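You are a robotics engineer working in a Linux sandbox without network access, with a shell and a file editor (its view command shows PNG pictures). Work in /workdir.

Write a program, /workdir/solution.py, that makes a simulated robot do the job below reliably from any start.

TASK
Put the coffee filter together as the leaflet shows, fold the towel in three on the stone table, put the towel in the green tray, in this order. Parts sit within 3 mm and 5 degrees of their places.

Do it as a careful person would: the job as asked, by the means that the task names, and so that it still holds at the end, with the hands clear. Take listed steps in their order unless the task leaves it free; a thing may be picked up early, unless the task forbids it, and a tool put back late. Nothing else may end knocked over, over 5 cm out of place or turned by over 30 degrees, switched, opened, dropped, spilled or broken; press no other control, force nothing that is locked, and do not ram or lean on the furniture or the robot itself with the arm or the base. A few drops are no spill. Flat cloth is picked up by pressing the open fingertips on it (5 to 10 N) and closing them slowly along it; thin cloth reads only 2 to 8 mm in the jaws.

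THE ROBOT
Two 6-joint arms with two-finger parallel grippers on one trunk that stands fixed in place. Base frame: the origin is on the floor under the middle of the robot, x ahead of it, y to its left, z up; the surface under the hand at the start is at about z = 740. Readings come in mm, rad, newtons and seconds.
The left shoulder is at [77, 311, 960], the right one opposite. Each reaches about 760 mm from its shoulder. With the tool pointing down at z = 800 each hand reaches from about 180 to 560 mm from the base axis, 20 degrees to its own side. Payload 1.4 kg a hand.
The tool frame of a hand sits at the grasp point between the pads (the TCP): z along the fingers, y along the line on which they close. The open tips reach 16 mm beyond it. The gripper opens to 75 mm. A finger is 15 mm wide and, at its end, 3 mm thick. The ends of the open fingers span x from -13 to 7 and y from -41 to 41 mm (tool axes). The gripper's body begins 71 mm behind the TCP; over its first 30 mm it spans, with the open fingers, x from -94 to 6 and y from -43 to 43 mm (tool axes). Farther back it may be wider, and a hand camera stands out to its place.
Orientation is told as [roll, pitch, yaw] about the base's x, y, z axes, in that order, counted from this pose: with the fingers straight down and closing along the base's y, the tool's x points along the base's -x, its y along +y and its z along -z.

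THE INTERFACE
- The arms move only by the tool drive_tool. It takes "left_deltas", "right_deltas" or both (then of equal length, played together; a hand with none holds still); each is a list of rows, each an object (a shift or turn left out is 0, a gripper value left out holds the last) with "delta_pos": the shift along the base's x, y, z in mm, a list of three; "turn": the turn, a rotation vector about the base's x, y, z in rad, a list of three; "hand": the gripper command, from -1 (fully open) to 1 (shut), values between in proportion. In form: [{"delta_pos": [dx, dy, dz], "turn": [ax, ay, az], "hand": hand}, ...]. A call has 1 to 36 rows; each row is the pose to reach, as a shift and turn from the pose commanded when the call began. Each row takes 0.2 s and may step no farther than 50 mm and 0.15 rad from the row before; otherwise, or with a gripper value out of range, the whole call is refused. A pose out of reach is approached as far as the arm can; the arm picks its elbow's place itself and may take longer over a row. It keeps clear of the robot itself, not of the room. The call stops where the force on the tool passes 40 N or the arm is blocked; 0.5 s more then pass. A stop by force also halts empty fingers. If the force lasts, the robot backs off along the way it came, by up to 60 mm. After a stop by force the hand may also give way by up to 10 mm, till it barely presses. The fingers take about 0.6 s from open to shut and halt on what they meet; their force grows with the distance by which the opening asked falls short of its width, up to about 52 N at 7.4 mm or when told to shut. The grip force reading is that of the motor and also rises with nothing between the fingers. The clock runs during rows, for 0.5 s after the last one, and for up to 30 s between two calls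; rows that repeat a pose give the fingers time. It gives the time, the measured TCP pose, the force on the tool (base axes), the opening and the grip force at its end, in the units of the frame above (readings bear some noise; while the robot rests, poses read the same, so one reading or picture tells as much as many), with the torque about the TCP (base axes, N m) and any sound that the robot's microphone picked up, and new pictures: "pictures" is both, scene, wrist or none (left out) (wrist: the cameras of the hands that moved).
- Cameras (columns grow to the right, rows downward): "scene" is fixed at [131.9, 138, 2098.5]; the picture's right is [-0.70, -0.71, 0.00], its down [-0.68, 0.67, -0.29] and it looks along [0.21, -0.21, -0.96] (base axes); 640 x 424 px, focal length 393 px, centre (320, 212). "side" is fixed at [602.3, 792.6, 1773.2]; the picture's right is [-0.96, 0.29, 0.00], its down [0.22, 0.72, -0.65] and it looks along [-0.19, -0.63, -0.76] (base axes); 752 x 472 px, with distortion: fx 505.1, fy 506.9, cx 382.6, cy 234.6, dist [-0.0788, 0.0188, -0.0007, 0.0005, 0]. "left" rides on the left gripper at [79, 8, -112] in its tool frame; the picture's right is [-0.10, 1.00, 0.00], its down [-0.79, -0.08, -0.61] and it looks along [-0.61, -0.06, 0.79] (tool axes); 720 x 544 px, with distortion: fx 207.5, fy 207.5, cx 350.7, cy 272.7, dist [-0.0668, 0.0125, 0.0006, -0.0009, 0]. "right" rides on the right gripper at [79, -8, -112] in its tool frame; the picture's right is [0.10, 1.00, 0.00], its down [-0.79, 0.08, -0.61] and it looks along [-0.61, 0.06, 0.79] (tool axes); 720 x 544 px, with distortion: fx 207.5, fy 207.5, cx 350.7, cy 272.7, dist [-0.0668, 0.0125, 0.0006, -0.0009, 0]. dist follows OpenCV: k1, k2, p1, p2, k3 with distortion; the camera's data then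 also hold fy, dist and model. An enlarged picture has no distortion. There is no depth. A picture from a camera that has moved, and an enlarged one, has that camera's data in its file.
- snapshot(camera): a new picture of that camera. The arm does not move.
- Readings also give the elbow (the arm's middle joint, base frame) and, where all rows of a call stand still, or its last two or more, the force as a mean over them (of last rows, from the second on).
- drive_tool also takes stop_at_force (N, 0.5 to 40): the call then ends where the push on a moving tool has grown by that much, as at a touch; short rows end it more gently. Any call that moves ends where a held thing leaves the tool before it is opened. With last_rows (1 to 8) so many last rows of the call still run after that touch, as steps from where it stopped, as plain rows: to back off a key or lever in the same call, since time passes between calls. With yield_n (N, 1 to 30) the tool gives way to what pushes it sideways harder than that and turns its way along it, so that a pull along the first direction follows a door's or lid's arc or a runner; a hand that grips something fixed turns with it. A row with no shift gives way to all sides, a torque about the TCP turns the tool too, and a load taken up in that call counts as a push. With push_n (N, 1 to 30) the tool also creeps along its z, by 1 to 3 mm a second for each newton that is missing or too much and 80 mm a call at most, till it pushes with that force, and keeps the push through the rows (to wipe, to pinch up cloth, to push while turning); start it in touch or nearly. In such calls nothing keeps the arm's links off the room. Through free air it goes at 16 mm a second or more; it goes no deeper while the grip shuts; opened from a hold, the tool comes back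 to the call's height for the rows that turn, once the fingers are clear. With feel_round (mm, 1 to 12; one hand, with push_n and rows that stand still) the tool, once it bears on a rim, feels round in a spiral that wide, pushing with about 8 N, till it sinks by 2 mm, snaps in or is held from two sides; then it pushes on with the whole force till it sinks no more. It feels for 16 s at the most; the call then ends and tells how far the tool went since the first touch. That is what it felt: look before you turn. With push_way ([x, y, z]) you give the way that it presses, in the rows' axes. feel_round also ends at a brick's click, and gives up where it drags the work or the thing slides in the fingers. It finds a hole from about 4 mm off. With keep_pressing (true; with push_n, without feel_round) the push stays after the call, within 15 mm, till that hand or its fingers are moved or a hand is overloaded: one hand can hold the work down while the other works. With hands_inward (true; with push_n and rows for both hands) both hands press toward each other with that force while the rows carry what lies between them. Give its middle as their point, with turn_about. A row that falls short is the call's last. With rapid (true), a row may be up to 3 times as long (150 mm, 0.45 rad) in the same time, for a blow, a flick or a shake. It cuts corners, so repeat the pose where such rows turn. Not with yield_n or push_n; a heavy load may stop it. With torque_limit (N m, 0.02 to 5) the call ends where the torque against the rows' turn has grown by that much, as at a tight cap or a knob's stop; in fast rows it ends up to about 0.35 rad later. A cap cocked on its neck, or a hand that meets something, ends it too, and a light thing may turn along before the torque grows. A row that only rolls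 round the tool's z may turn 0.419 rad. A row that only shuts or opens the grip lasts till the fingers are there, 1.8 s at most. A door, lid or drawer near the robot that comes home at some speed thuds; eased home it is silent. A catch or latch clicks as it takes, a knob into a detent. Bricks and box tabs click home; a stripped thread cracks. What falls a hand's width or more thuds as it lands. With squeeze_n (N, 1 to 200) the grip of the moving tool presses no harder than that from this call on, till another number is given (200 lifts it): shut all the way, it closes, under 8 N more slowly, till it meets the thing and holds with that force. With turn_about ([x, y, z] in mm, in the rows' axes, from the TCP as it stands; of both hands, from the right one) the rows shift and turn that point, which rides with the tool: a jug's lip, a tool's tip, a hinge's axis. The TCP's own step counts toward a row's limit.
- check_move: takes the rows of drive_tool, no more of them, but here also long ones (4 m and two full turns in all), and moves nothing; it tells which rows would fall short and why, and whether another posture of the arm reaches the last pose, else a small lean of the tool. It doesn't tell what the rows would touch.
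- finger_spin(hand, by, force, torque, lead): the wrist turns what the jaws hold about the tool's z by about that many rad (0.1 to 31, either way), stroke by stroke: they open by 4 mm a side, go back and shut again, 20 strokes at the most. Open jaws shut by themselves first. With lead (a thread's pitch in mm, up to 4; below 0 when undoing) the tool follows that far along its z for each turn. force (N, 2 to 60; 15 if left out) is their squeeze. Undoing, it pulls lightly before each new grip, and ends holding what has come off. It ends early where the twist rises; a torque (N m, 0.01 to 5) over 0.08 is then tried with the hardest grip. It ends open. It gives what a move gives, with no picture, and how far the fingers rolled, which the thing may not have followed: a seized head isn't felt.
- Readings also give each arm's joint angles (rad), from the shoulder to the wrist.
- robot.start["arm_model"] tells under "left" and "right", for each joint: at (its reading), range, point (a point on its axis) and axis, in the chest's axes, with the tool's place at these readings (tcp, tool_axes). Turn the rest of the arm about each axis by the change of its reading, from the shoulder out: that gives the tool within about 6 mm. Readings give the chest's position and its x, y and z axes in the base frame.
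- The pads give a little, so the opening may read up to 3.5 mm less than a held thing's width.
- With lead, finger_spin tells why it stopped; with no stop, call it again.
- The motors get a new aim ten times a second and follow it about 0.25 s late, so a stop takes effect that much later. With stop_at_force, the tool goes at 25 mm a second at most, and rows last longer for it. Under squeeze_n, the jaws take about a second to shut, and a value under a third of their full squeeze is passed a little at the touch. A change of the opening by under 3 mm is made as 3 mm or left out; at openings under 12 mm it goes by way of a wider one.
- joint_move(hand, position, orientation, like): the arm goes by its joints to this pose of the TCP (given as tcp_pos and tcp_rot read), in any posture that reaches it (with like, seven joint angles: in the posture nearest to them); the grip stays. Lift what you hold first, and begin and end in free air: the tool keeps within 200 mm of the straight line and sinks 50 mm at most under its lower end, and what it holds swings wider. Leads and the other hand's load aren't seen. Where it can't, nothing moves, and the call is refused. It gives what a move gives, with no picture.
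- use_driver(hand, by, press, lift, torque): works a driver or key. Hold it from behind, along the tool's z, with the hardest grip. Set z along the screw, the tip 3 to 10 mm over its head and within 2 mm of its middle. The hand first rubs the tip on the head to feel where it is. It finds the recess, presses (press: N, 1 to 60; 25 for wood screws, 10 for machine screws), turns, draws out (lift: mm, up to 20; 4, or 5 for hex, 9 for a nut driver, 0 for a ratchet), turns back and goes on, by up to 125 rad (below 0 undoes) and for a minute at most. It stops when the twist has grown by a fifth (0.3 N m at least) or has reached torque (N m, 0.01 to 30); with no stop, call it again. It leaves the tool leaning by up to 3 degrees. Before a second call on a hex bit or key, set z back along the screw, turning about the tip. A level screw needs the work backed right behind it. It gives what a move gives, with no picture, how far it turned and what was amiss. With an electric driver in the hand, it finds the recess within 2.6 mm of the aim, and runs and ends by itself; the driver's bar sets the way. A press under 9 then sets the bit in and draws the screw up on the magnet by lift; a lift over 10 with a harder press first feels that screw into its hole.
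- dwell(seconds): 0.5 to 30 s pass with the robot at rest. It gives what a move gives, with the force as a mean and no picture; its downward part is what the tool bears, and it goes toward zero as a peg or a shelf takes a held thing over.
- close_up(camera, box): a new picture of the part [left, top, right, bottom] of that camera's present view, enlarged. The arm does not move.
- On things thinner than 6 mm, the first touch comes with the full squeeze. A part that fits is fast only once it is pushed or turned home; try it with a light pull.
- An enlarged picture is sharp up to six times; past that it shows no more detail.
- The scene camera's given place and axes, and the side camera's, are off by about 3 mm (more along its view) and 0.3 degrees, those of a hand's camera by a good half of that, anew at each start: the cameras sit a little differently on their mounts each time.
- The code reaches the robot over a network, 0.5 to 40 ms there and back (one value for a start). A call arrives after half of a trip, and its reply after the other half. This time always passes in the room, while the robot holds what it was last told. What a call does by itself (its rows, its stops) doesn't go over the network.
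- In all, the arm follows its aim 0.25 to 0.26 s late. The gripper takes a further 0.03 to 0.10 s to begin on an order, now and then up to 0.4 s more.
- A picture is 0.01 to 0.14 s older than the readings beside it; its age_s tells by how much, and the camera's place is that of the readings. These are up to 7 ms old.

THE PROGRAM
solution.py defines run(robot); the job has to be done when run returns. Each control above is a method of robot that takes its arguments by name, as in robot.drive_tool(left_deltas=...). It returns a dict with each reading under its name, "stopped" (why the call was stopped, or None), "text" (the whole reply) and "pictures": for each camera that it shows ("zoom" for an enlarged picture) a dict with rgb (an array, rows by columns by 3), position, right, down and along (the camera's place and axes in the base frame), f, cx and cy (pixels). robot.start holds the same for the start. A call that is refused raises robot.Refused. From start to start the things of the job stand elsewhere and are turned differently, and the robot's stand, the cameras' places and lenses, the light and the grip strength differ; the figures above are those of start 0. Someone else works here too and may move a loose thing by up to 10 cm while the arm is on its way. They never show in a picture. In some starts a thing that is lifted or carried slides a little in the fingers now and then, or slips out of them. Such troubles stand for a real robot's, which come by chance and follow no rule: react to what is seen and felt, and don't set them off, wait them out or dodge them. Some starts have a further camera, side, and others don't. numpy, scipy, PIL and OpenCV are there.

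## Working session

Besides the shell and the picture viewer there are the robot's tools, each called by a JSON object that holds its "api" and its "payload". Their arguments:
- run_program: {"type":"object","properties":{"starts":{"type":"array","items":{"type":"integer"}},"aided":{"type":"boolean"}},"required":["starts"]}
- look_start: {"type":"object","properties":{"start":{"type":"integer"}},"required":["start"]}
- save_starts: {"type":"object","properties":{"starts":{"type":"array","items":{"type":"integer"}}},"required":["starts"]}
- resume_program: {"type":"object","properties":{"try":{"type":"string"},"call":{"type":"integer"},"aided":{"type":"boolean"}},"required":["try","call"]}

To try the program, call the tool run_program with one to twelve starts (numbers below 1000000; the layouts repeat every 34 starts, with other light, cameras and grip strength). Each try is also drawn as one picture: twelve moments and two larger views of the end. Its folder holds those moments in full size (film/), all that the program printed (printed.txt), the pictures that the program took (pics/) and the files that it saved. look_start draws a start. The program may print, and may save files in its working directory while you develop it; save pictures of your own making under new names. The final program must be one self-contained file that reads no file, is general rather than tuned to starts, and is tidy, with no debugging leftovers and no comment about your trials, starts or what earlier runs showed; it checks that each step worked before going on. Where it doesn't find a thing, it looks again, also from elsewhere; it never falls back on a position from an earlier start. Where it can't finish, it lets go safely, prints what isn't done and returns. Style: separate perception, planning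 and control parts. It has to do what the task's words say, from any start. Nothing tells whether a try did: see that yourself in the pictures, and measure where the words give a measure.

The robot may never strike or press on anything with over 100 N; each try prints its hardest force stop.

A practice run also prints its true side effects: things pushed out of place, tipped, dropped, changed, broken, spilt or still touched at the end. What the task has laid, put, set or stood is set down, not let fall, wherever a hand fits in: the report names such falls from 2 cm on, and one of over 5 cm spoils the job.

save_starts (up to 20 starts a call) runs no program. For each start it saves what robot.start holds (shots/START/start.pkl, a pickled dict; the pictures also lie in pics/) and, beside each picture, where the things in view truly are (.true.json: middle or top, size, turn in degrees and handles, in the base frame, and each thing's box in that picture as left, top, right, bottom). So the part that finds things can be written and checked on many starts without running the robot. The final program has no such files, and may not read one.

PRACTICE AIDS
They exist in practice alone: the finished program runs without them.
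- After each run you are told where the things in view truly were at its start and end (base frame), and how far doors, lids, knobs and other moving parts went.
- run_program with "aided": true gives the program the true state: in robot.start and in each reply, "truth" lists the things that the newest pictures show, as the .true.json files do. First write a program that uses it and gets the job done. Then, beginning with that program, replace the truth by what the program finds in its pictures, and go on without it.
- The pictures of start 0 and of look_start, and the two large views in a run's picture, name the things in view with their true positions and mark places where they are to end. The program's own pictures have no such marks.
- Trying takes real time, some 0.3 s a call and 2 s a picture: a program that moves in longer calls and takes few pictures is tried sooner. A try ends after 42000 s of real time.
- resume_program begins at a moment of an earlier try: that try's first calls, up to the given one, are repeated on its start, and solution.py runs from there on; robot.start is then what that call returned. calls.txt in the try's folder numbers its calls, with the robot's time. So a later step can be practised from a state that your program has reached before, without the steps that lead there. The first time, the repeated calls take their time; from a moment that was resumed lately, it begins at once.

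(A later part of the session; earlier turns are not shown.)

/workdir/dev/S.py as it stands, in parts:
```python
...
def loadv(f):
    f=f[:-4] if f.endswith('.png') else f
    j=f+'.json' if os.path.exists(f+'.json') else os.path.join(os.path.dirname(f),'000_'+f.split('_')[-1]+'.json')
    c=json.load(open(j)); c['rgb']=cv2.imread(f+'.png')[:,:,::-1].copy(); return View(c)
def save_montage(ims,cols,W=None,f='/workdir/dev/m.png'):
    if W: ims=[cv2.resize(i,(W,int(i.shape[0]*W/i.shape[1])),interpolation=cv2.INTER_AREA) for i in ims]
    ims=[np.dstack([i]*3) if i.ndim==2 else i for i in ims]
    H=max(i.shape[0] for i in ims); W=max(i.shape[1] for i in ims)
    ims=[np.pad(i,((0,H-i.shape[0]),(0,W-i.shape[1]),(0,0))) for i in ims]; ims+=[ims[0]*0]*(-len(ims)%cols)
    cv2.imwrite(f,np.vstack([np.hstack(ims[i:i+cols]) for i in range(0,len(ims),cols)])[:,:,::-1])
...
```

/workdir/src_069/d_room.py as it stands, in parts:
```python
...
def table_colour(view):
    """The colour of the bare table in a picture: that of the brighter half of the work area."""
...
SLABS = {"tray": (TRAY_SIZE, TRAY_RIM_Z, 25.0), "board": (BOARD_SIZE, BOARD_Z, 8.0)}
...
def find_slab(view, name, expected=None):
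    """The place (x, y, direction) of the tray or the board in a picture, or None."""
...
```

```bash
cd /workdir; cat src/d_room.py; cat src/l_filter_job.py
```

```text
# ======================================================================== perception: the room

def soft(x):
    """0 below -0.5, 1 above 0.5 and a ramp between."""
    return np.clip(x + 0.5, 0, 1)


def disc(radius):
    return cv2.getStructuringElement(cv2.MORPH_ELLIPSE, (2 * int(radius) + 1,) * 2)


def mean_under(image, mask):
    """For each pixel, the mean of an image under a mask centred on it."""
    return cv2.filter2D(image, -1, (mask / mask.sum()).astype(np.float32), borderType=cv2.BORDER_CONSTANT)


def blobs(mask):
    """The connected parts of a mask, the largest first."""
    count, labels, stats, _ = cv2.connectedComponentsWithStats(mask.astype(np.uint8))
    return [labels == i for i in sorted(range(1, count), key=lambda i: -stats[i, cv2.CC_STAT_AREA])[:12]]


def table_colour(view):
    """The colour of the bare table in a picture: that of the brighter half of the work area."""
    grid = Grid((430, -100), 260, 12)
    pixels = grid.pixels(view, TABLE_Z)
    colours = sample(cv2.GaussianBlur(view.rgb, (0, 0), 1.5), pixels)[pixels[..., 0] >= 0].astype(float) + 1
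    if len(colours) < 20:
        colours = view.rgb[::8, ::8].reshape(-1, 3).astype(float) + 1
    return np.median(colours[colours[:, 1] >= np.median(colours[:, 1])], axis=0)


class Colours:
    """What each pixel looks like, judged against the table's colour."""

    def __init__(self, view, table=None, blur=0.8):
        table = table_colour(view) if table is None else table
        self.relative = cv2.GaussianBlur(view.rgb.astype(np.float32), (0, 0), blur) / table.astype(np.float32)
        log = np.log(self.relative + 0.03)
        self.red, self.blue, self.light = log[..., 0] - log[..., 1], log[..., 2] - log[..., 1], log[..., 1]
        self.table = (soft((0.10 - abs(self.red)) / 0.08) * soft((0.13 - abs(self.blue)) / 0.08)
                      * soft((self.light + 0.8) / 0.3))
        self.tray = soft((-self.red - 0.25) / 0.4)
        self.board = soft((self.red - 0.12) / 0.16) * soft((-self.light - 0.15) / 0.3)


SLABS = {"tray": (TRAY_SIZE, TRAY_RIM_Z, 25.0), "board": (BOARD_SIZE, BOARD_Z, 8.0)}


def slab_outline(name, place, eye):
    """Points on the straight edges that bound the tray or the board as seen from eye.

    Gives them in the slab's own frame, with the edges' outward normals.
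    """
    (length, width), top, corner = SLABS[name]
    eye = Rect(place[:2], place[2], length, width).local(eye)
    points, normals = [], []
    for normal, reach, span in (((1, 0), length, width), ((-1, 0), length, width),
                                ((0, 1), width, length), ((0, -1), width, length)):
        normal = np.array(normal, float)
        z = TABLE_Z + 0.5 if eye @ normal > reach / 2 else top - 0.5
        for s in np.arange(corner - span / 2, span / 2 - corner, 8.0):
            points.append(at(normal * reach / 2 + left_of(normal) * s, z))
            normals.append(at(normal, 0))
    return np.array(points), np.array(normals)


def placed(points, place):
    return points @ rotation([0, 0, place[2]]).T + at(place, 0)


def match_outline(view, colours, name, place, search):
    """Where a slab's edges show near their expected places: own points, pixels, pixel normals."""
    own, normals = slab_outline(name, place, view.position)
    points = placed(own, place)
    seen = view.sees(points, 6) & (abs(np.linalg.norm(view.project(points) - view.centre, axis=1))
                                   < 1.7 * view.focal[0])
    own, normals, points = own[seen], normals[seen], points[seen]
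    if not len(own):
        return own, np.zeros((0, 2)), np.zeros((0, 2))
    pixels = view.project(points)
    along = view.project(placed(own + np.cross(UP, normals), place)) - pixels
    across = np.c_[-along[:, 1], along[:, 0]] / np.linalg.norm(along, axis=1, keepdims=True)
    across *= np.sign(np.sum((view.project(placed(own + normals, place)) - pixels) * across, 1))[:, None]
    span, offsets = 10, np.arange(-search - 5, search + 5.1, 0.5)
    lines = pixels[:, None] + across[:, None] * offsets[None, :, None]
    slab = np.cumsum(sample(getattr(colours, name), lines), 1) / span
    table = np.cumsum(sample(colours.table, lines), 1) / span
    score = ((2 * slab[:, span:-span] - slab[:, :-2 * span] - slab[:, 2 * span:])
             * (table[:, 2 * span:] - table[:, span:-span] > 0.25))
    good, best = score.max(1) > 0.4, score.argmax(1) + span
    tint = sample(colours.relative[..., 0] - colours.relative[..., 1], lines) * (1 if name == "board" else -1)
    near = best[:, None] + np.arange(-5, 6)
    drop = np.maximum(-np.take_along_axis(np.diff(tint, axis=1), near, 1), 0) ** 2 + 1e-9
    shift = np.sum(drop * (offsets[near] + 0.25), 1) / drop.sum(1)
    return own[good], (pixels + across * shift[:, None])[good], across[good]


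def outline_error(view, place, match):
    own, pixels, across = match
    return np.sum((view.project(placed(own, place)) - pixels) * across, 1)


def fitted_slab(view, colours, name, place):
    """How many points of a slab's outline bear out its place, and that place, fitted from a rough one."""
    for search in (8, 4, 3):
        match = match_outline(view, colours, name, place, search)
        if len(match[0]) < 20:
            return 0, place
        place = fit(lambda x: outline_error(view, x, match), place, place, [10, 10, 0.1], 1.0)
    return np.sum(abs(outline_error(view, place, match)) < 1), place


def find_slab(view, name, expected=None):
    """The place (x, y, direction) of the tray or the board in a picture, or None."""
    (length, width), top, _ = SLABS[name]
    colours, grid = Colours(view), Grid((430, -100), 560, 5)
    pixels = grid.pixels(view, top)
    slab, table = sample(getattr(colours, name), pixels), sample(colours.table, pixels)
    reach = int(length / 2 + 50) // grid.step
    local = np.stack(np.meshgrid(*[np.arange(-reach, reach + 1)] * 2), -1)[..., ::-1] * grid.step
    best, rough = 0.45, None
    for angle in np.radians(np.arange(-90, 90, 4)):
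        distance = Rect((0, 0), angle, length, width).distance(local)
        left = local @ left_of(heading(angle)) > 0
        score = mean_under(slab - 0.5 * table, distance < 0) + np.minimum(
            *(mean_under(0.5 * table - slab, (abs(distance - 17) < 13) & half) for half in (left, ~left)))
        _, value, _, cell = cv2.minMaxLoc(score)
        if value > best:
            best, rough = value, np.r_[grid.world(cell), angle]
    fits = [fitted_slab(view, colours, name, guess) for guess in (expected, rough) if guess is not None]
    support, place = max(fits, key=by_worth, default=(0, None))
    return place if support >= 15 else None


def calibrate(kinematics, scene_views, hand_shots, places):
    """Both arms' errors and the scene camera's error, from views of the tray and the board.

    hand_shots are (view, side, joint readings, lean); places are the slabs' rough places.
    Also gives the slabs' places and the misfit of each camera's edge points.
    """
    names = list(places)
    cameras = ["scene"] * len(scene_views) + [side for _, side, _, _ in hand_shots]
    colours = [Colours(view) for view in scene_views + [shot[0] for shot in hand_shots]]
    mean = np.r_[ArmErrors.MEAN, ArmErrors.MEAN, np.zeros(9), np.concatenate([places[name] for name in names])]
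    spread = np.r_[ArmErrors.SPREAD, ArmErrors.SPREAD, 3, 3, 5, [0.005] * 3, [0.5] * 3, [30, 30, 0.1] * len(names)]

    def unpack(x):
        arms = {side: ArmErrors(kinematics[side], x[8 * i:8 * i + 8]) for i, side in enumerate(SIDES)}
        views = ([correct_scene(view, x[16:22]) for view in scene_views]
                 + [arms[side].correct(view, q, lean) for view, side, q, lean in hand_shots])
        return arms, views, dict(zip(names, x[25:].reshape(-1, 3)))

    def errors(x):
        _, views, slabs = unpack(x)
        edge_bias = dict(zip(SIDES + ("scene",), x[22:25]))
        return [np.concatenate([outline_error(view, slabs[name], match[name]) for name in names]) - edge_bias[camera]
                for view, match, camera in zip(views, matches, cameras)]

    x = mean
    for search, scale in ((40, 16.0), (25, 8.0), (12, 4.0), (6, 2.5), (4, 2.0)):
        _, views, slabs = unpack(x)
        matches = [{name: match_outline(view, tint, name, slabs[name], 5 if camera == "scene" else search)
                    for name in names} for view, tint, camera in zip(views, colours, cameras)]
        weights = [3.0 if camera == "scene" else 1.0 for camera in cameras]
        x = fit(lambda x: np.concatenate([w * e for w, e in zip(weights, errors(x))]), x, mean, spread / 2, scale, 3)
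    misfit = {camera: np.abs(np.concatenate([e for e, c in zip(errors(x), cameras) if c == camera]))
              for camera in set(cameras)}
    arms, _, slabs = unpack(x)
    return arms, x[16:22], slabs, misfit


# ======================================================================== the job: the filter

def best_worth(row):
    return max(map(by_worth, row.values()), default=-np.inf)


def best_part(row):
    return max(row.values(), key=by_worth)[1]


class FilterJob:
    """Stack the chamber on the cup, lower the plunger into it and put the lid on."""

    ORDER = (CUP, CHAMBER, PLUNGER, LID)
    TOPS = (None, CUP, CHAMBER, CHAMBER, LID)
    COCKED = 0.11

    def __init__(self, bench):
        self.bench, self.rig = bench, bench.rig
        self.planner = FilterPlanner(bench.room, self.rig.arms)
        self.arm = self.planner.arm
        self.side = self.arm.side
        self.loose, self.cup, self.built, self.sitings, self.carried = {}, None, 0, 0, None

    def run(self):
        troubles = 0
        for _ in range(20):
            try:
                if not self.loose:
                    self.survey()
                if self.built < 4 and not self.advance():
                    self.loose = {}
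            except Failure:
                self.put_down()
                self.loose, troubles = {}, troubles + 1
                if troubles > 2:
                    raise
            if self.built == 4:
                self.bench.posts = [self.top().post()]
                return
        raise Failure(f"the {self.ORDER[self.built].name} does not go into its place")

    def confirm(self):
        """See that the stack still stands whole, and put its lid back if that has come off."""
        self.planner.room = self.bench.room
        self.cup.centre[:2] += np.subtract(self.bench.posts[0], self.top().post())[:2]
        top = self.top()
        if not any(self.in_place(LID, self.look_at(top, 9.0)) for _ in self.viewpoints(top.centre, 3)):
            self.loose, self.built = {}, 3
            self.run()

    def advance(self):
        """Bring the next part to its place, or nearer to it; tells whether all is still known."""
        planner = self.planner
        part = next((part for part in self.loose.values() if part.lies), self.loose.get(self.ORDER[self.built]))
        if part is None:
            return False
        if part.lies:
            return self.stand_up(part)
        others = self.others(part.kind)
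        if part.kind is CUP:
            fit_to_build = planner.can_build(part, others)
            limit = np.inf if not fit_to_build else -1 if self.sitings > 1 else planner.drawback(part) - 25
            move = self.relocation(part, lambda cup: planner.drawback(cup) < limit and planner.can_build(cup, others))
            if move or not fit_to_build:
                moved = self.relocate(part, move)
                self.sitings += moved
                return moved
            self.book(part)
            return True
        goal = seated(part.kind, self.cup)
        attitudes = self.grasp(part, goal)
        if attitudes is None:
            return self.relocate(part, self.relocation(part, lambda spot: len(planner.grasps(spot, goal, others)) > 8))
        return self.add(part, *attitudes)

    # ---- what stands where

    def top(self):
        return seated(self.TOPS[self.built], self.cup)

    def others(self, kind):
        return [part for part in self.loose.values() if part.kind is not kind] + ([self.top()] if self.built else [])

    def safe_z(self):
        return max([part.post()[3] for part in self.others(None)] + [BOARD_Z + CHAMBER.height + 8]) + 22

    def restack(self, top):
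        """Take the place of the whole stack from that of its top part."""
        self.cup = Part(CUP, top.point(CUP.level - top.kind.seat), top.axis)

    def book(self, top):
        self.loose.pop(self.ORDER[self.built], None)
        self.built += 1
        self.restack(top)

    def look(self, middle, radius):
        return Sight(self.rig.close_up(self.side, around(middle, radius)), self.bench.table_colours[self.side])

    def look_at(self, part, reach):
        return self.look(part.centre, part.kind.radius + reach + 12).track(part, reach, 4.0, 0.1)

    def viewpoints(self, point, count):
        """Take the hand to one place after another from which it sees a point."""
        for route in itertools.islice(self.planner.look_routes(point, self.safe_z() + 25, self.others(None)), count):
            if self.rig.play(route.paths({self.side: FULL_OPENING})):
                yield

    def sightings(self):
        """Rays to round steel faces: from the scene camera, from the hand at several places, and farther afield."""
        board, table, colours = self.planner.board, self.bench.table, self.bench.table_colours
        self.bench.park()
        scene = Sight(self.rig.close_up("scene", around(at(board.middle, BOARD_Z), 250)), colours["scene"])
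        yield scene.view.position, scene.discs(board.middle, 280, table)
        for along in (-110, 0, 110):
            for _ in self.viewpoints(at(board.point(along, 0), BOARD_Z + 70), 1):
                sight = Sight(self.rig.picture(self.side), colours[self.side])
                yield sight.view.position, sight.discs(board.middle, 280, table)
        self.bench.park()
        scene = Sight(self.rig.picture("scene"), colours["scene"])
        yield scene.view.position, scene.discs(table.middle, 560, table)

    def identify(self, eye, ray, roles):
        """For each role (a kind and the height of its foot), the worth and the fit of the round face on a ray."""
        guesses = [Part(kind, eye + ray * (BOARD_Z - 2 + foot + kind.level - eye[2]) / ray[2]) for kind, foot in roles]
        middle = np.mean([guess.centre for guess in guesses], axis=0)
        rows = []
        for _ in self.viewpoints(middle, 3):
            sight = self.look(middle, 80)
            fits = [sight.track(guess, 11.0, 8.0, 0.25) for guess in guesses]
            rows.append({role: (self.planner.likeness(part, role[1]), part) for role, part in zip(roles, fits)})
            if best_worth(rows[-1]) > 0.6 or len(rows) > 1 and max(part.seen for part in fits) < 0.15:
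                break
        return max(rows, key=best_worth, default={})

    def identify_fallen(self, eye, ray, roles):
        """The same for a tube that lies on its side, and for the lid on its back."""
< truncated lines 312-332 >
... for row in rows if best_part(row).shines_on(eye, ray)]
                    if all(best_worth(row) < doubt and not best_part(row).lies for row in known):
                        found = identify(eye, ray, roles)
                        if best_worth(found) > 0.3:
                            rows = [row for row in rows if not any(row is other for other in known)] + [found]
                        if self.adopt(states[0], rows):
                            return
                if any(self.adopt(built, rows) for built in states[1:]):
                    return
        raise Failure("a part of the filter is not to be found")

    def adopt(self, built, rows):
        """Take it that so many parts are in place, if the faces found bear that out."""
        roles = self.roles(built)
        choices = [[row[role] for row, role in zip(order, roles)] for order in itertools.permutations(rows, len(roles))]
        best = max(choices, key=lambda choice: sum(map(by_worth, choice)), default=None)
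        if best is None or min(map(by_worth, best)) < 0.2:
            return False
        parts = [part for _, part in best]
        cocked = built and parts[-1].kind is CHAMBER and parts[-1].tilt > self.COCKED
        if built > self.built and not cocked and not self.shows(self.ORDER[built - 1], parts[-1]):
            return False
        if cocked or built > self.built and not self.sits_right(parts[-1]):
            self.built = self.ORDER.index(parts[-1].kind)
            self.loose, self.cup = {part.kind: part for part in parts}, self.planner.standing(CUP, parts[-1].point(0))
            return True
        self.loose, self.built = {part.kind: part for part in parts[:4 - built]}, built
        if built:
            self.restack(parts[-1])
        return True

    def sits_right(self, top):
        """Whether the top of the stack is level and at its height."""
        ground = max(self.planner.ground(top.centre), self.cup.point(0)[2])
        slant = min(top.tilt, max(norm(top.axis - self.cup.axis), top.tilt - 0.05))
        return top.seen >= 0.5 and slant <= 0.06 and top.point(-top.kind.seat)[2] <= ground + 5

    def shows(self, kind, top):
        """Whether the knob of the lid or the plunger, if that was added last, is seen at the top of the stack."""
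        if kind is LID:
            places = itertools.chain([None], self.viewpoints(top.centre, 2))
            return any(self.look(top.centre, 45).knob_contrast(top) > 0.15 for _ in places)
        plunger = Part(PLUNGER, top.point(PLUNGER.seat + PLUNGER.level - CHAMBER.seat), top.axis)
        sights = (self.look(top.centre, 45) for _ in self.viewpoints(top.centre, 2))
        return kind in TUBES or any(sight.shows_knob(plunger) for sight in sights)

    def in_place(self, kind, top):
        return self.sits_right(top) and self.shows(kind, top)

    # ---- handling

    def pad(self):
        position, axes = self.arm.pose
        return position + axes @ PAD

    def placed(self, held):
        position, axes = self.arm.pose
        return held.moved(axes, position)

    def gripped(self, part):
        position, axes = self.arm.pose
        return part.moved(axes.T, -axes.T @ position)

    def holding(self, kind):
        return abs(self.arm.opening - kind.grip_width + 1.5) < 4

    def travel(self, position, axes, hanging, opening=None):
        """Go over all parts to a pose, with something that hangs this far below the TCP."""
        z = self.safe_z() + hanging
        start, first_axes = self.arm.aim
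        poses = [(at(start, max(z, start[2])), first_axes), (at(position, max(z, position[2])), axes, opening),
                 (position, axes)]
        return self.rig.play({self.side: through(self.arm.aim, poses)})

    def grip(self, part, approach):
        """Come in from this offset, shut the fingers on a part and lift it; gives it in the tool's frame."""
        rig, side, grip = self.rig, self.side, part.point(part.kind.grip_level)
        rig.nudge(side, PAD, grip + approach, 1.5)
        rig.shift(side, grip - self.pad(), stop_at_force=12.0)
        rig.nudge(side, PAD, grip, 1.2, 3)
        held, self.carried = self.gripped(part), part.kind
        rig.stand({side: [0.0]}, squeeze_n=20.0)
        rig.stand({side: [0.0] * 2}, squeeze_n=45.0)
        rig.shift(side, 20 * unit(approach))
        return held

    def pick(self, part, axes):
        """Take a part and lift it; gives it in the tool's frame, or None."""
        kind, rig, side = part.kind, self.rig, self.side
        self.travel(part.point(kind.height + 22) - axes @ PAD, axes, 20, jaw_width(kind))
        found = self.look_at(part, 9.0)
        if found.seen < 0.5:
            rig.shift(side, (self.safe_z() + 25 - self.pad()[2]) * UP)
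            fits = (self.look_at(part, 9.0) for _ in self.viewpoints(part.centre, 2))
            found = next((other for other in fits if other.seen >= 0.5), None)
            if found is None:
                return None
            self.travel(found.point(kind.height + 22) - axes @ PAD, axes, 20, jaw_width(kind))
        held = self.in_hand(self.grip(found, (kind.height + 22 - kind.grip_level) * found.axis), 5.0)
        if held is None or not is_firm(held):
            self.put_down()
            return None
        return held

    def in_hand(self, held, reach, sight=None):
        """The held part anew in the tool's frame, or None if the hand has lost it."""
        if not self.holding(held.kind):
            return None
        sight, bore = sight or self.look(self.placed(held).centre, 50), held.kind in TUBES
        found = sight.track(self.placed(held), reach, reach, reach / 30, bore=bore)
        if found.seen < 0.5:
            fits = [sight.track(self.placed(guess), 5.0, 5.0, 0.15, bore=bore) for guess in slips(held)]
            found = max([found] + [part for part in fits if part.seen > 0.5], key=lambda part: part.seen)
        return self.gripped(found) if found.seen > 0.35 else held

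    def release(self, kind):
        """Open the fingers and draw them up, clear of all parts."""
        self.rig.stand({self.side: [20.0 if kind is PLUNGER else jaw_width(kind)] * 2})
        self.carried = None
        self.rig.shift(self.side, max(self.safe_z() + 12 - self.pad()[2], kind.height - kind.grip_level + 25) * UP)

    def put_down(self):
        """Lower what the hand still holds till it stands on something, and let go."""
        if self.carried:
            if self.holding(self.carried):
                self.rig.shift(self.side, (TABLE_Z + self.carried.grip_level - self.pad()[2]) * UP, stop_at_force=10.0)
            self.release(self.carried)

    def set_down(self, held, axes, goal):
        """Stand the held part on a free spot; tells whether it stands there."""
        if norm(goal.centre - self.placed(held).centre) > 70:
            self.travel(goal.point(32) - axes @ held.point(0), axes, held.kind.grip_level + 12)
            held = self.in_hand(held, 4.0) or held
        if self.holding(held.kind):
            axes = turn_onto(axes @ held.axis, UP) @ axes if axes[2, 2] < -0.65 else axes
            self.rig.move(self.side, goal.point(14) - axes @ held.point(0), axes, step=15.0)
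            self.rig.nudge(self.side, held.point(0), goal.point(10), 2.0)
            self.rig.shift(self.side, -13 * UP, stop_at_force=10.0)
        self.release(held.kind)
        self.loose[held.kind] = self.look_at(goal, 8.0)
        return self.loose[held.kind].seen > 0.5

    def grasp(self, part, goal):
        """The best attitudes for taking a part to its goal that the robot itself finds free, or None."""
        for take, give in self.planner.grasps(part, goal, self.others(part.kind))[:30]:
            grip = part.point(part.kind.grip_level - 3) - take @ PAD
            if self.rig.is_clear({self.side: [(at(grip, SAFE_Z), take, None), (grip, take, None)]}):
                return take, give
        return None

    def relocation(self, part, suits):
        """The first spot that suits a part, with the attitudes that take it there, or None."""
        spots = filter(suits, self.planner.spots(part, self.others(part.kind)))
        for spot in itertools.islice(spots, 0, 40, 4):
            attitudes = self.grasp(part, spot)
            if attitudes:
                return spot, *attitudes
        return None

    def relocate(self, part, move):
        """Take a part to a spot or, with no such move, a neighbour out of its way; tells whether that went well."""
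        neighbours = sorted((other for other in self.loose.values() if other is not part and not other.lies),
                            key=lambda other: norm(other.centre - part.centre))
        place = part.post()[:2]
        while move is None:
            if not neighbours or norm(neighbours[0].centre[:2] - place) > 130:
                raise Failure("the hand has no room to take a part of the filter")
            part = neighbours.pop(0)
            move = self.relocation(part, lambda spot: norm(spot.centre[:2] - place) > 135)
        spot, take, give = move
        held = self.pick(part, take)
        return held is not None and self.set_down(held, give, spot)

    def stand_up(self, part):
        """Set a fallen part on its foot, or lay it where that can be done. It then has to be found anew."""
        kind, z = part.kind, self.safe_z() + 50
        grip = part.point(kind.grip_level)
        for take, give, goal in self.planner.rightings(part, self.others(kind))[:30]:
            poses = [(at(point, level) - axes @ PAD, axes) for point, level, axes in (
                (grip, z, take), (grip, grip[2], take), (grip, z, take), (goal, z, give), (goal, goal[2], give))]
            if self.rig.is_clear({self.side: through(self.arm.aim, poses, 80.0)}):
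                break
        else:
            return self.relocate(part, None)
        self.travel(grip + 45 * UP - take @ PAD, take, 50, FULL_OPENING)
        self.grip(part, 45 * UP)
        if self.holding(kind):
            self.travel(goal + 20 * UP - give @ PAD, give, 50)
            self.rig.nudge(self.side, PAD, goal + 14 * UP, 2.0)
            self.rig.shift(self.side, -22 * UP, stop_at_force=10.0)
        self.release(kind)
        return False

    def hover(self, held, axes, under, offset):
        """Bring the held part's foot to this offset from the stack's rim, and fit both anew.

        None stands for a part that is lost from the hand or from sight.
        """
        far = offset[2] > 15
        leeway = (9.0, 2.0, 0.01, 1.4) if far else (2.5, 0.7, 0.01, 1.1) if offset[2] > 0 else (3.0, 2.0, 0.03, 2.2)
        self.rig.move(self.side, under.centre + offset - axes @ held.point(0), axes, step=15.0)
        for _ in range(3):
            self.rig.nudge(self.side, held.point(0), under.centre + offset, 2.5 if far else 0.9)
            if not self.holding(held.kind):
                return None, under
            rise = max(offset[2] + held.kind.level, 0) / 2
            sight = self.look(under.centre + rise * UP, 44 + rise / 2)
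            if far or held.kind is CHAMBER:
                held = self.in_hand(held, 4.0, sight)
            under = sight.track(under, *leeway)
            if under.seen < 0.4 or far and under.tilt > self.COCKED or not is_firm(held):
                return held, None
            if far or norm((self.placed(held).point(0) - under.centre - offset)[:2]) < 1.0:
                break
        return held, under

    def slip_on(self, held, axes, under):
        """Lean the chamber or the lid, dip its low edge into the rim, sweep that to the wall and lower it."""
        out, up = unit(at(-axes[:2, 0], 0)), under.axis
        held, under = self.hover(held, rotation(0.09 * np.cross(UP, out)) @ axes, under, 6 * up - 4.5 * out)
        if held is not None and under is not None:
            for depth, ahead, tries in ((0.3, -4.5, 2), (1.0, 2.5, 4), (5.5, 2.5, 2)):
                self.rig.nudge(self.side, held.point(0), under.centre - depth * up + ahead * out, 1.3, tries)
            held = self.in_hand(held, 3.0)
        return held, under

    def lower_into(self, held, axes, under):
        """Lower the plunger down the middle of the chamber till it is just over the floor."""
        held, under = self.hover(held, axes, under, 5 * under.axis)
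        if held is not None and under is not None:
            floor = (PLUNGER.seat - CHAMBER.seat - CHAMBER.height) * under.axis
            self.rig.nudge(self.side, held.point(0), under.centre - 7 * under.axis, 1.5, 2)
            for depth in (0.5, 0.85, 0.85):
                way = under.centre + depth * floor - self.placed(held).point(0)
                if way[2] < -3:
                    self.rig.shift(self.side, way, stop_at_force=12.0)
            if (self.placed(held).point(0) - under.centre - floor)[2] < 15:
                held, found = self.hover(held, self.arm.aim[1], under, floor + 4 * under.axis)
                under = found or under
        return held, under

    def add(self, part, take, give):
        """Take a loose part and seat it on the stack; tells whether all is still known."""
        kind, held, under = part.kind, self.pick(part, take), self.top()
        if held is None:
            return False
        del self.loose[kind]
        self.travel(under.centre + 28 * UP - give @ held.point(0), give, kind.grip_level + 12)
        for misses in range(5):
            held, under = self.hover(held, turn_onto(give @ held.axis, under.axis) @ give, under, 28 * UP)
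            if held is None or under is None:
                break
            self.restack(under)
            if self.built == 1 and misses and not self.planner.stands_firm(self.cup):
                break
            insert = self.lower_into if kind is PLUNGER else self.slip_on
            held, under = insert(held, turn_onto(give @ held.axis, under.axis) @ give, under)
            if held is None or under is None:
                break
            self.restack(under)
            error = self.placed(held).point(0) - seated(kind, self.cup).point(0)
            ahead = error[:2] @ unit(-give[:2, 0])
            if error[2] < 8 if kind is PLUNGER else error[2] < 4.5 + misses / 2 and ahead > -1:
                return self.leave(kind)
            self.rig.shift(self.side, (under.centre[2] + 20 - self.placed(held).point(0)[2]) * UP)
        spots = self.planner.spots(part, self.others(kind))
        if self.holding(kind) and spots:
            self.rig.shift(self.side, 25 * UP)
            self.set_down(held, take, spots[0])
        self.put_down()
        return False

    def leave(self, kind):
        """Let go of a part on the stack and see how it sits; one that sits badly counts as loose again."""
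        self.release(kind)
        top = self.look_at(seated(self.TOPS[self.built + 1], self.cup), 9.0)
        if self.in_place(kind, top):
            self.book(top)
            return True
        self.loose[kind] = top
        return top.seen > 0.5 and kind is not PLUNGER
```

```bash
cd /workdir/dev; python3 - <<'EOF'
from S import *
ims=[]
for s in (184,218,338):
    for n in ('003_scene','006_left','011_right'):
        v=loadv(f'/workdir/runs/069_start{s}/pics/{n}'); print(s,n,[find_slab(v,k) for k in SLABS],table_colour(v)); ims.append(v.rgb)
save_montage(ims,3,600)
EOF
```

```text
184 003_scene [None, array([419.65, -93.23,  -0.78])] [187.  167.5 149. ]
184 006_left [None, array([ 431.5 , -103.84,   -0.75])] [183. 163. 139.]
184 011_right [None, array([ 435.24, -109.32,   -0.75])] [196.5 167.  139. ]
218 003_scene [None, array([424.34, -95.77,  -0.78])] [136. 131. 119.]
218 006_left [None, array([436.19, -99.85,  -0.74])] [158.  148.  132.5]
218 011_right [None, array([ 438.12, -107.77,   -0.76])] [150. 139. 123.]
338 003_scene [None, array([ 576.04, -128.96,   -0.85])] [153. 133. 113.]
338 006_left [None, array([ 579.45, -134.56,   -0.87])] [170. 151. 125.]
338 011_right [None, array([ 551.99, -135.79,   -0.82])] [165. 147. 131.]
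```

View /workdir/dev/m.png

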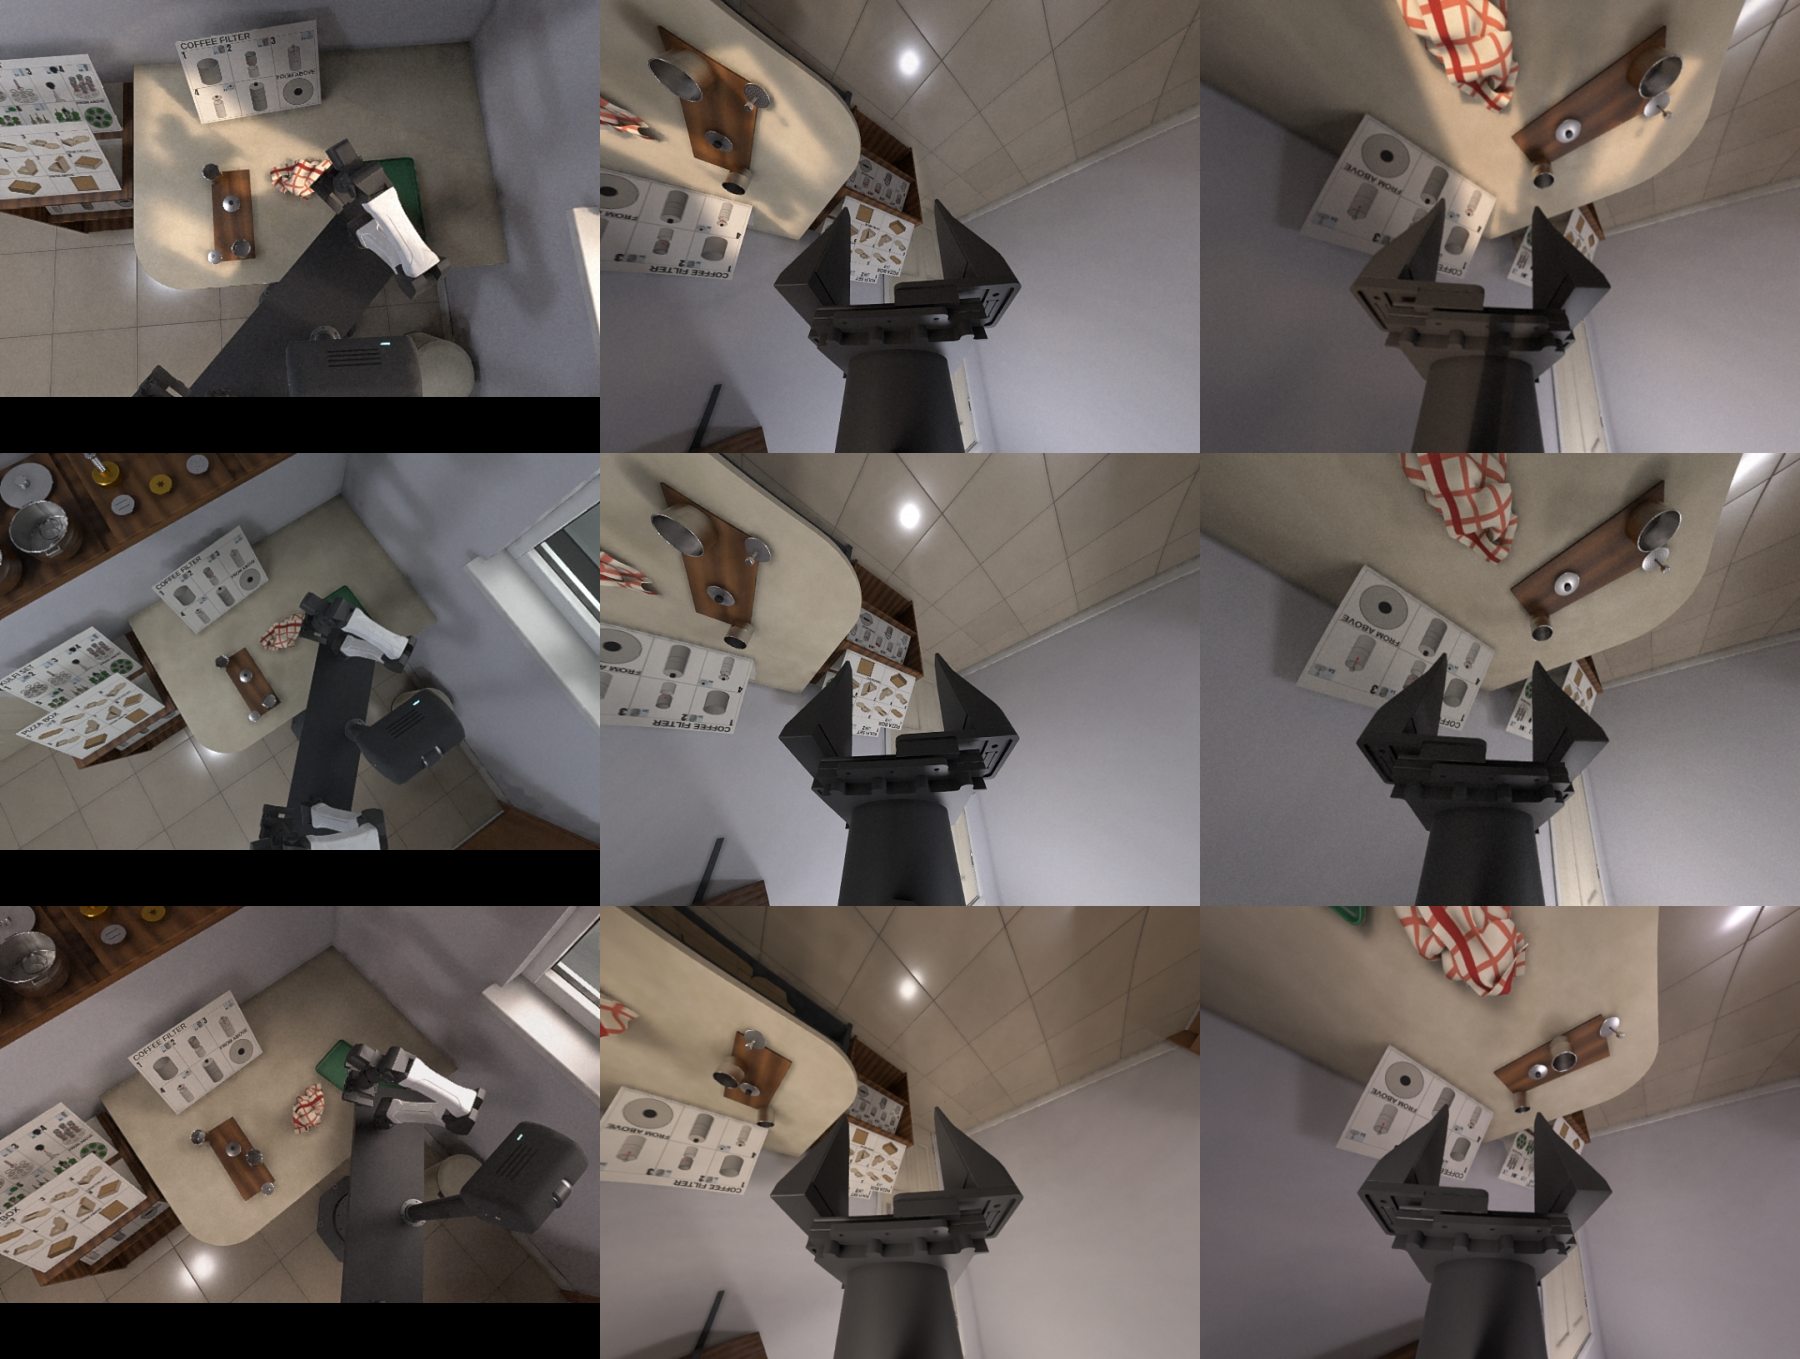

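```bash
cd /workdir/dev; cat ../src/fa_plan_filter.py; sed -n 138,165p ../src/l_filter_job.py
```

```text
# ======================================================================== planning: the filter

PAD = np.array([-2.0, 0.0, 9.0])
CLEARANCE = 35.0
PLATFORM_X, PLATFORM_Z = 175.0, 858.0


def jaw_width(kind):
    return min(kind.grip_width + 22, FULL_OPENING)


def slips(held):
    """Where a part, given in the tool's frame, may be after it has slid or swung between the pads."""
    slides = np.arange(0, held.kind.height - held.kind.grip_level + 4, 7)
    for slide, swing in itertools.product(slides, (0, -0.25, 0.25, -0.5, 0.5)):
        turn = rotation([0, swing, 0])
        yield held.moved(turn, PAD - turn @ (PAD + slide * held.axis))


def is_firm(held):
    """Whether a part, given in the tool's frame, still lies deep enough between the pads."""
    kind = held.kind
    return (PAD - held.point(kind.grip_level)) @ held.axis < min(kind.height - kind.grip_level + 0.5, 9)


def post_gap(points, posts):
    """The distance of points from the posts and from the robot's platform."""
    x, y, z = np.moveaxis(points, -1, 0)
    gaps = [outside(np.hypot(x - px, y - py) - radius, z - top) for px, py, radius, top in posts]
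    return np.min(gaps + [outside(x - PLATFORM_X, z - PLATFORM_Z)], axis=0)


def hand_gap(position, axes, opening, posts):
    """The least gap round a hand with its jaws at this opening."""
    half = opening / 2
    balls = np.array([(-3, half + 1, 9, 8), (-5, half + 2, -10, 11), (-10, half + 2, -38, 17), (-22, half + 2, -22, 12),
                      (-45, half + 2, -48, 16), (-20, 25, -88, 24), (-72, 25, -88, 24), (-42, 0, -125, 62),
                      (*CAMERA, 28)])
    balls = np.r_[balls, balls * [1, -1, 1, 1]]
    middles = position[..., None, :] + np.swapaxes(axes @ balls[:, :3].T, -1, -2)
    return np.min(post_gap(middles, posts) - balls[:, 3], axis=-1)


def in_sight(position, axes, point, posts):
    """Whether the camera of a hand in this pose has a free view of a point."""
    eye = position + axes @ CAMERA
    ray = point + (eye - point)[..., None, :] * np.linspace(0.1, 0.9, 17)[:, None]
    return post_gap(ray, [post for post in posts if norm(point[:2] - post[:2]) > 20]).min(axis=-1) > 3


class FilterPlanner:
    """Chooses the cup's site, and how the hand is turned to take and to set each part."""

    TILTS = np.arange(-0.6, 1.21, 0.1)[:, None]
    TURNS = np.linspace(-1.8, 1.8, 19)

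    def __init__(self, room, arms):
        self.room, self.arms = room, arms
        self.arm = min(arms.values(), key=lambda arm: norm(arm.kinematics.base - room.board.middle))

    @property
    def board(self):
        return self.room.board

    def freedom(self, kind, grips, axes, others):
        """For each attitude, the room round a hand with its pads at these points; -inf where it has none."""
        worth, posts = [], [other.post() for other in others]
        for grip in grips:
            position = grip - axes @ PAD
            space = np.nan_to_num(self.room.ball_space(self.arm, arm_balls(self.arm, position, axes)))
            room = np.minimum(hand_gap(position, axes, jaw_width(kind), posts), space - 3)
            worth.append(np.where(self.arm.reaches(position, axes) & (room > 0), np.minimum(room, 12), -np.inf))
        return np.min(worth, axis=0)

    def holds(self, part, others, lift, most_tilt=np.inf):
        """Hand attitudes on a part, by tilt and turn, and the worth of each from its seat up to lift."""
        yaws = self.arm.kinematics.bearing(part.centre) + self.TURNS
        axes = turn_onto(UP, part.axis) @ attitude(0.0, -np.minimum(self.TILTS, most_tilt), yaws)
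        grips = [part.point(part.kind.grip_level + level) for level in (0.0, lift)]
        watched = in_sight(grips[1] - axes @ PAD, axes, part.centre, [other.post() for other in others])
        return axes, (self.freedom(part.kind, grips, axes, others) + 6 * watched
                      - 20 * abs(self.TILTS - 0.3) - 2 * abs(self.TURNS))

    def grasps(self, part, goal, others):
        """Pairs of attitudes in which the hand takes a part and sets it in its goal, the best first.

        A part that only an outstretched hand can take is set down leaning a little, to keep the wrist off the table.
        """
        under = [other for other in others if norm((other.centre - goal.centre)[:2]) < 20]
        entry = max([other.point(other.kind.height)[2] - goal.point(0)[2] for other in under] + [0.0])
        take, take_worth = self.holds(part, others, CLEARANCE)
        give, give_worth = self.holds(goal, [other for other in others if other not in under], entry + CLEARANCE, 0.9)
        worth = take_worth + give_worth.max(axis=1, keepdims=True)
        if under:
            worth[(self.TILTS[:, 0] < 0.15) | (self.TILTS[:, 0] > (0.75 if part.kind is CHAMBER else 0.55))] = -np.inf
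        order = zip(*np.unravel_index(np.argsort(-worth, axis=None), worth.shape))
        return [(take[i, j], give[i, give_worth[i].argmax()]) for i, j in order if np.isfinite(worth[i, j])]

    def rightings(self, part, others):
        """Moves that stand a fallen part up, the best first, then those that lay it across the arm's reach for that.

        A move gives the attitudes in which the hand takes the part and sets it down, and where the pads then are.
        """
        kind, kinematics, moves = part.kind, self.arm.kinematics, []
        grip, tilts, turns = part.point(kind.grip_level), np.arange(-1.0, 1.01, 0.1)[:, None], np.linspace(-1.4, 1.4, 5)
        take_turns = wrap(angle_of(part.axis) + [0, np.pi] - kinematics.bearing(grip))
        takes = attitude(0.0, -tilts, kinematics.bearing(grip) + take_turns)
        take_worth = self.freedom(kind, [grip + rise * UP for rise in (0, 40, 80)], takes, others) - 6 * abs(tilts)
        tipping = np.arctan2(kind.radius, kind.grip_level)
        levels = kind.radius * np.sin(part.tilt), max(kind.grip_level, 20), kind.grip_level + 60
        for spot in [spot for spot in self.spots(part, others) if self.board.distance(spot.centre) < -32][::8]:
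            gives = attitude(0.0, -tilts, kinematics.bearing(spot.centre) + turns)
            laid, stood = (self.freedom(kind, map(spot.point, levels[first:]), gives, others) - 6 * abs(tilts)
                           - abs(norm(spot.centre[:2] - kinematics.base) - 350) / 15 for first in (0, 1))
            for i, j in np.argwhere(np.isfinite(take_worth) & (abs(take_turns) < 2.0)):
                lean = np.arccos(np.clip(gives[..., 2, :] @ (part.axis @ takes[i, j]), -1, 1))
                across = (abs(lean - part.tilt) < 0.05) & (abs(turns) > 1.3)
                worth = np.select([lean < 0.72 * tipping, across], [stood - 22 * lean / tipping, laid - 100], -np.inf)
                worth += take_worth[i, j] - 4 * abs(turns - take_turns[j])
                best = np.unravel_index(worth.argmax(), worth.shape)
                height = max(kind.grip_level * np.cos(lean[best]), 0) + kind.radius * np.sin(lean[best])
                moves.append((worth[best], takes[i, j], gives[best], spot.point(height)))
        return [move[1:] for move in sorted(moves, key=by_worth, reverse=True) if np.isfinite(move[0])]

    def ground(self, xy):
        return BOARD_Z if self.board.distance(xy) < 0 else TABLE_Z

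    def standing(self, kind, xy):
        return Part(kind, at(xy, self.ground(xy) + kind.level))

    def likeness(self, part, foot):
        """How well a fit shows, and how well its height suits a part with its foot so high over the ground."""
        ground = part.point(0) - foot * UP
        on_board = (part.tilt < 0.07 or foot) and self.board.distance(ground) < 3
        error = part.lowest - foot - (BOARD_Z if on_board else TABLE_Z)
        return part.seen - (error / 12) ** 2 - (part.tilt > 0.5)

    def stands_firm(self, cup):
        """Whether the cup stands level and clear of the board's edge, even if it is nudged outward."""
        outward = heading(self.arm.kinematics.bearing(cup.centre))
        edges = self.board.distance(cup.point(0)[:2] + np.outer([0, 10], outward))
        return cup.tilt < 0.06 and (edges.max() < -14 or edges.min() > 30)

    def can_build(self, cup, others):
        """Whether the hand can set the other parts on the cup where it stands, and see its rim meanwhile."""
        tilts, bearing = abs(self.TILTS[:, 0] - 0.35) < 0.2, self.arm.kinematics.bearing(cup.centre)
        near_rim = cup.centre - at(CUP.radius * heading(bearing), 0)
        return (self.stands_firm(cup) and in_sight(cup.centre + 70 * UP, attitude(0.0, -0.4, bearing), near_rim, [])
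                and all(np.isfinite(self.holds(seated(kind, cup), others, CLEARANCE + 25)[1][tilts]).any()
                        for kind in (CHAMBER, LID)))

    def drawback(self, cup):
        """How far a site is from the arm's steadiest reach, and how much it is in the towel's way.

        A robot at a slant to the table has to push the board aside, which needs the stack at its near end.
        """
        xy, table = cup.point(0)[:2], self.room.table
        along, across = table.local(xy) - table.local(self.board.middle)
        if abs(table.angle) > 0.6:
            return max(along + 105, 0) + 2 * max(across + 10, 0)
        return max(abs(norm(xy - self.arm.kinematics.base) - 360) - 50, 0) + max(-across, 0)

    def spots(self, part, others):
        """A part as it would stand on the free spots of the board, the nearest or, for the cup, the best first."""
        def cost(spot):
            site = 8 * self.drawback(spot) - 2 * min(-self.board.distance(spot.centre), 35) if part.kind is CUP else 0
            return site + norm((spot.point(0) - part.point(0))[:2])

        spots = [self.standing(part.kind, xy) for xy in self.board.point(*np.mgrid[-125:126:8, -40:41:8].reshape(2, -1))
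                 if all(norm(xy - other.post()[:2]) > other.post()[2] + part.post()[2] + 15 for other in others)]
        return sorted(spots, key=cost)

    def look_routes(self, point, z, others):
        """Routes to poses from which the hand's camera looks down on a point at a slant, from several sides."""
        bearing, posts = self.arm.kinematics.bearing(point), [other.post() for other in others]
        for turn in (0, 0.8, -0.8, 1.5, -1.5):
            for back in (10, 60, -30, 110):
                way = [stance(point[:2] - back * heading(bearing + turn), z, bearing + turn)]
                route = Route(self.room, self.arms, {self.arm.side: way}, 45.0, 0.25)
                if route.lack <= 0 and in_sight(*(poses[-1] for poses in route.poses[self.arm.side]), point, posts):
                    yield route
                    break


def seated(kind, cup):
    """A part of this kind in its place on the cup."""
    return Part(kind, cup.point(kind.seat + kind.level), cup.axis)
    def identify_fallen(self, eye, ray, roles):
        """The same for a tube that lies on its side, and for the lid on its back."""
        middle, row = eye + ray * (BOARD_Z + 35 - eye[2]) / ray[2], {role: (-1.0, None) for role in roles}
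        sights, ground = [self.look(middle, 80) for _ in self.viewpoints(middle, 5)], self.planner.ground(middle)
        for kind, foot in roles:
            if len(sights) > 2 and not foot and kind is not PLUNGER:
                part = upturned_lid(sights, middle, ground) if kind is LID else lying_tube(kind, sights, middle, ground)
                row[kind, foot] = part.seen - (0.08 if kind is LID else 0.32), part
        return row

    def roles(self, built):
        """What is to be seen when so many parts are in place: the loose ones and the top of the stack."""
        top = [(self.TOPS[built], self.TOPS[built].seat)] if built else []
        return [(kind, 0.0) for kind in self.ORDER[built:]] + top

    def survey(self):
        """Find the loose parts and the stack, on which the next part may have come to lie, or which may be down."""
        states = [self.built, self.built + 1, 0] if self.built > 1 else [0, 2] if self.built else [0]
        roles, rows = list(dict.fromkeys(role for built in states for role in self.roles(built))), []
        for eye, rays in self.sightings():
            for identify, doubt in ((self.identify, 0.3), (self.identify_fallen, 0.6)):
                for ray in rays:
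                    known = [row for row in rows if best_part(row).shines_on(eye, ray)]
                    if all(best_worth(row) < doubt and not best_part(row).lies for row in known):
                        found = identify(eye, ray, roles)
                        if best_worth(found) > 0.3:
                            rows = [row for row in rows if not any(row is other for other in known)] + [found]
                        if self.adopt(states[0], rows):
```

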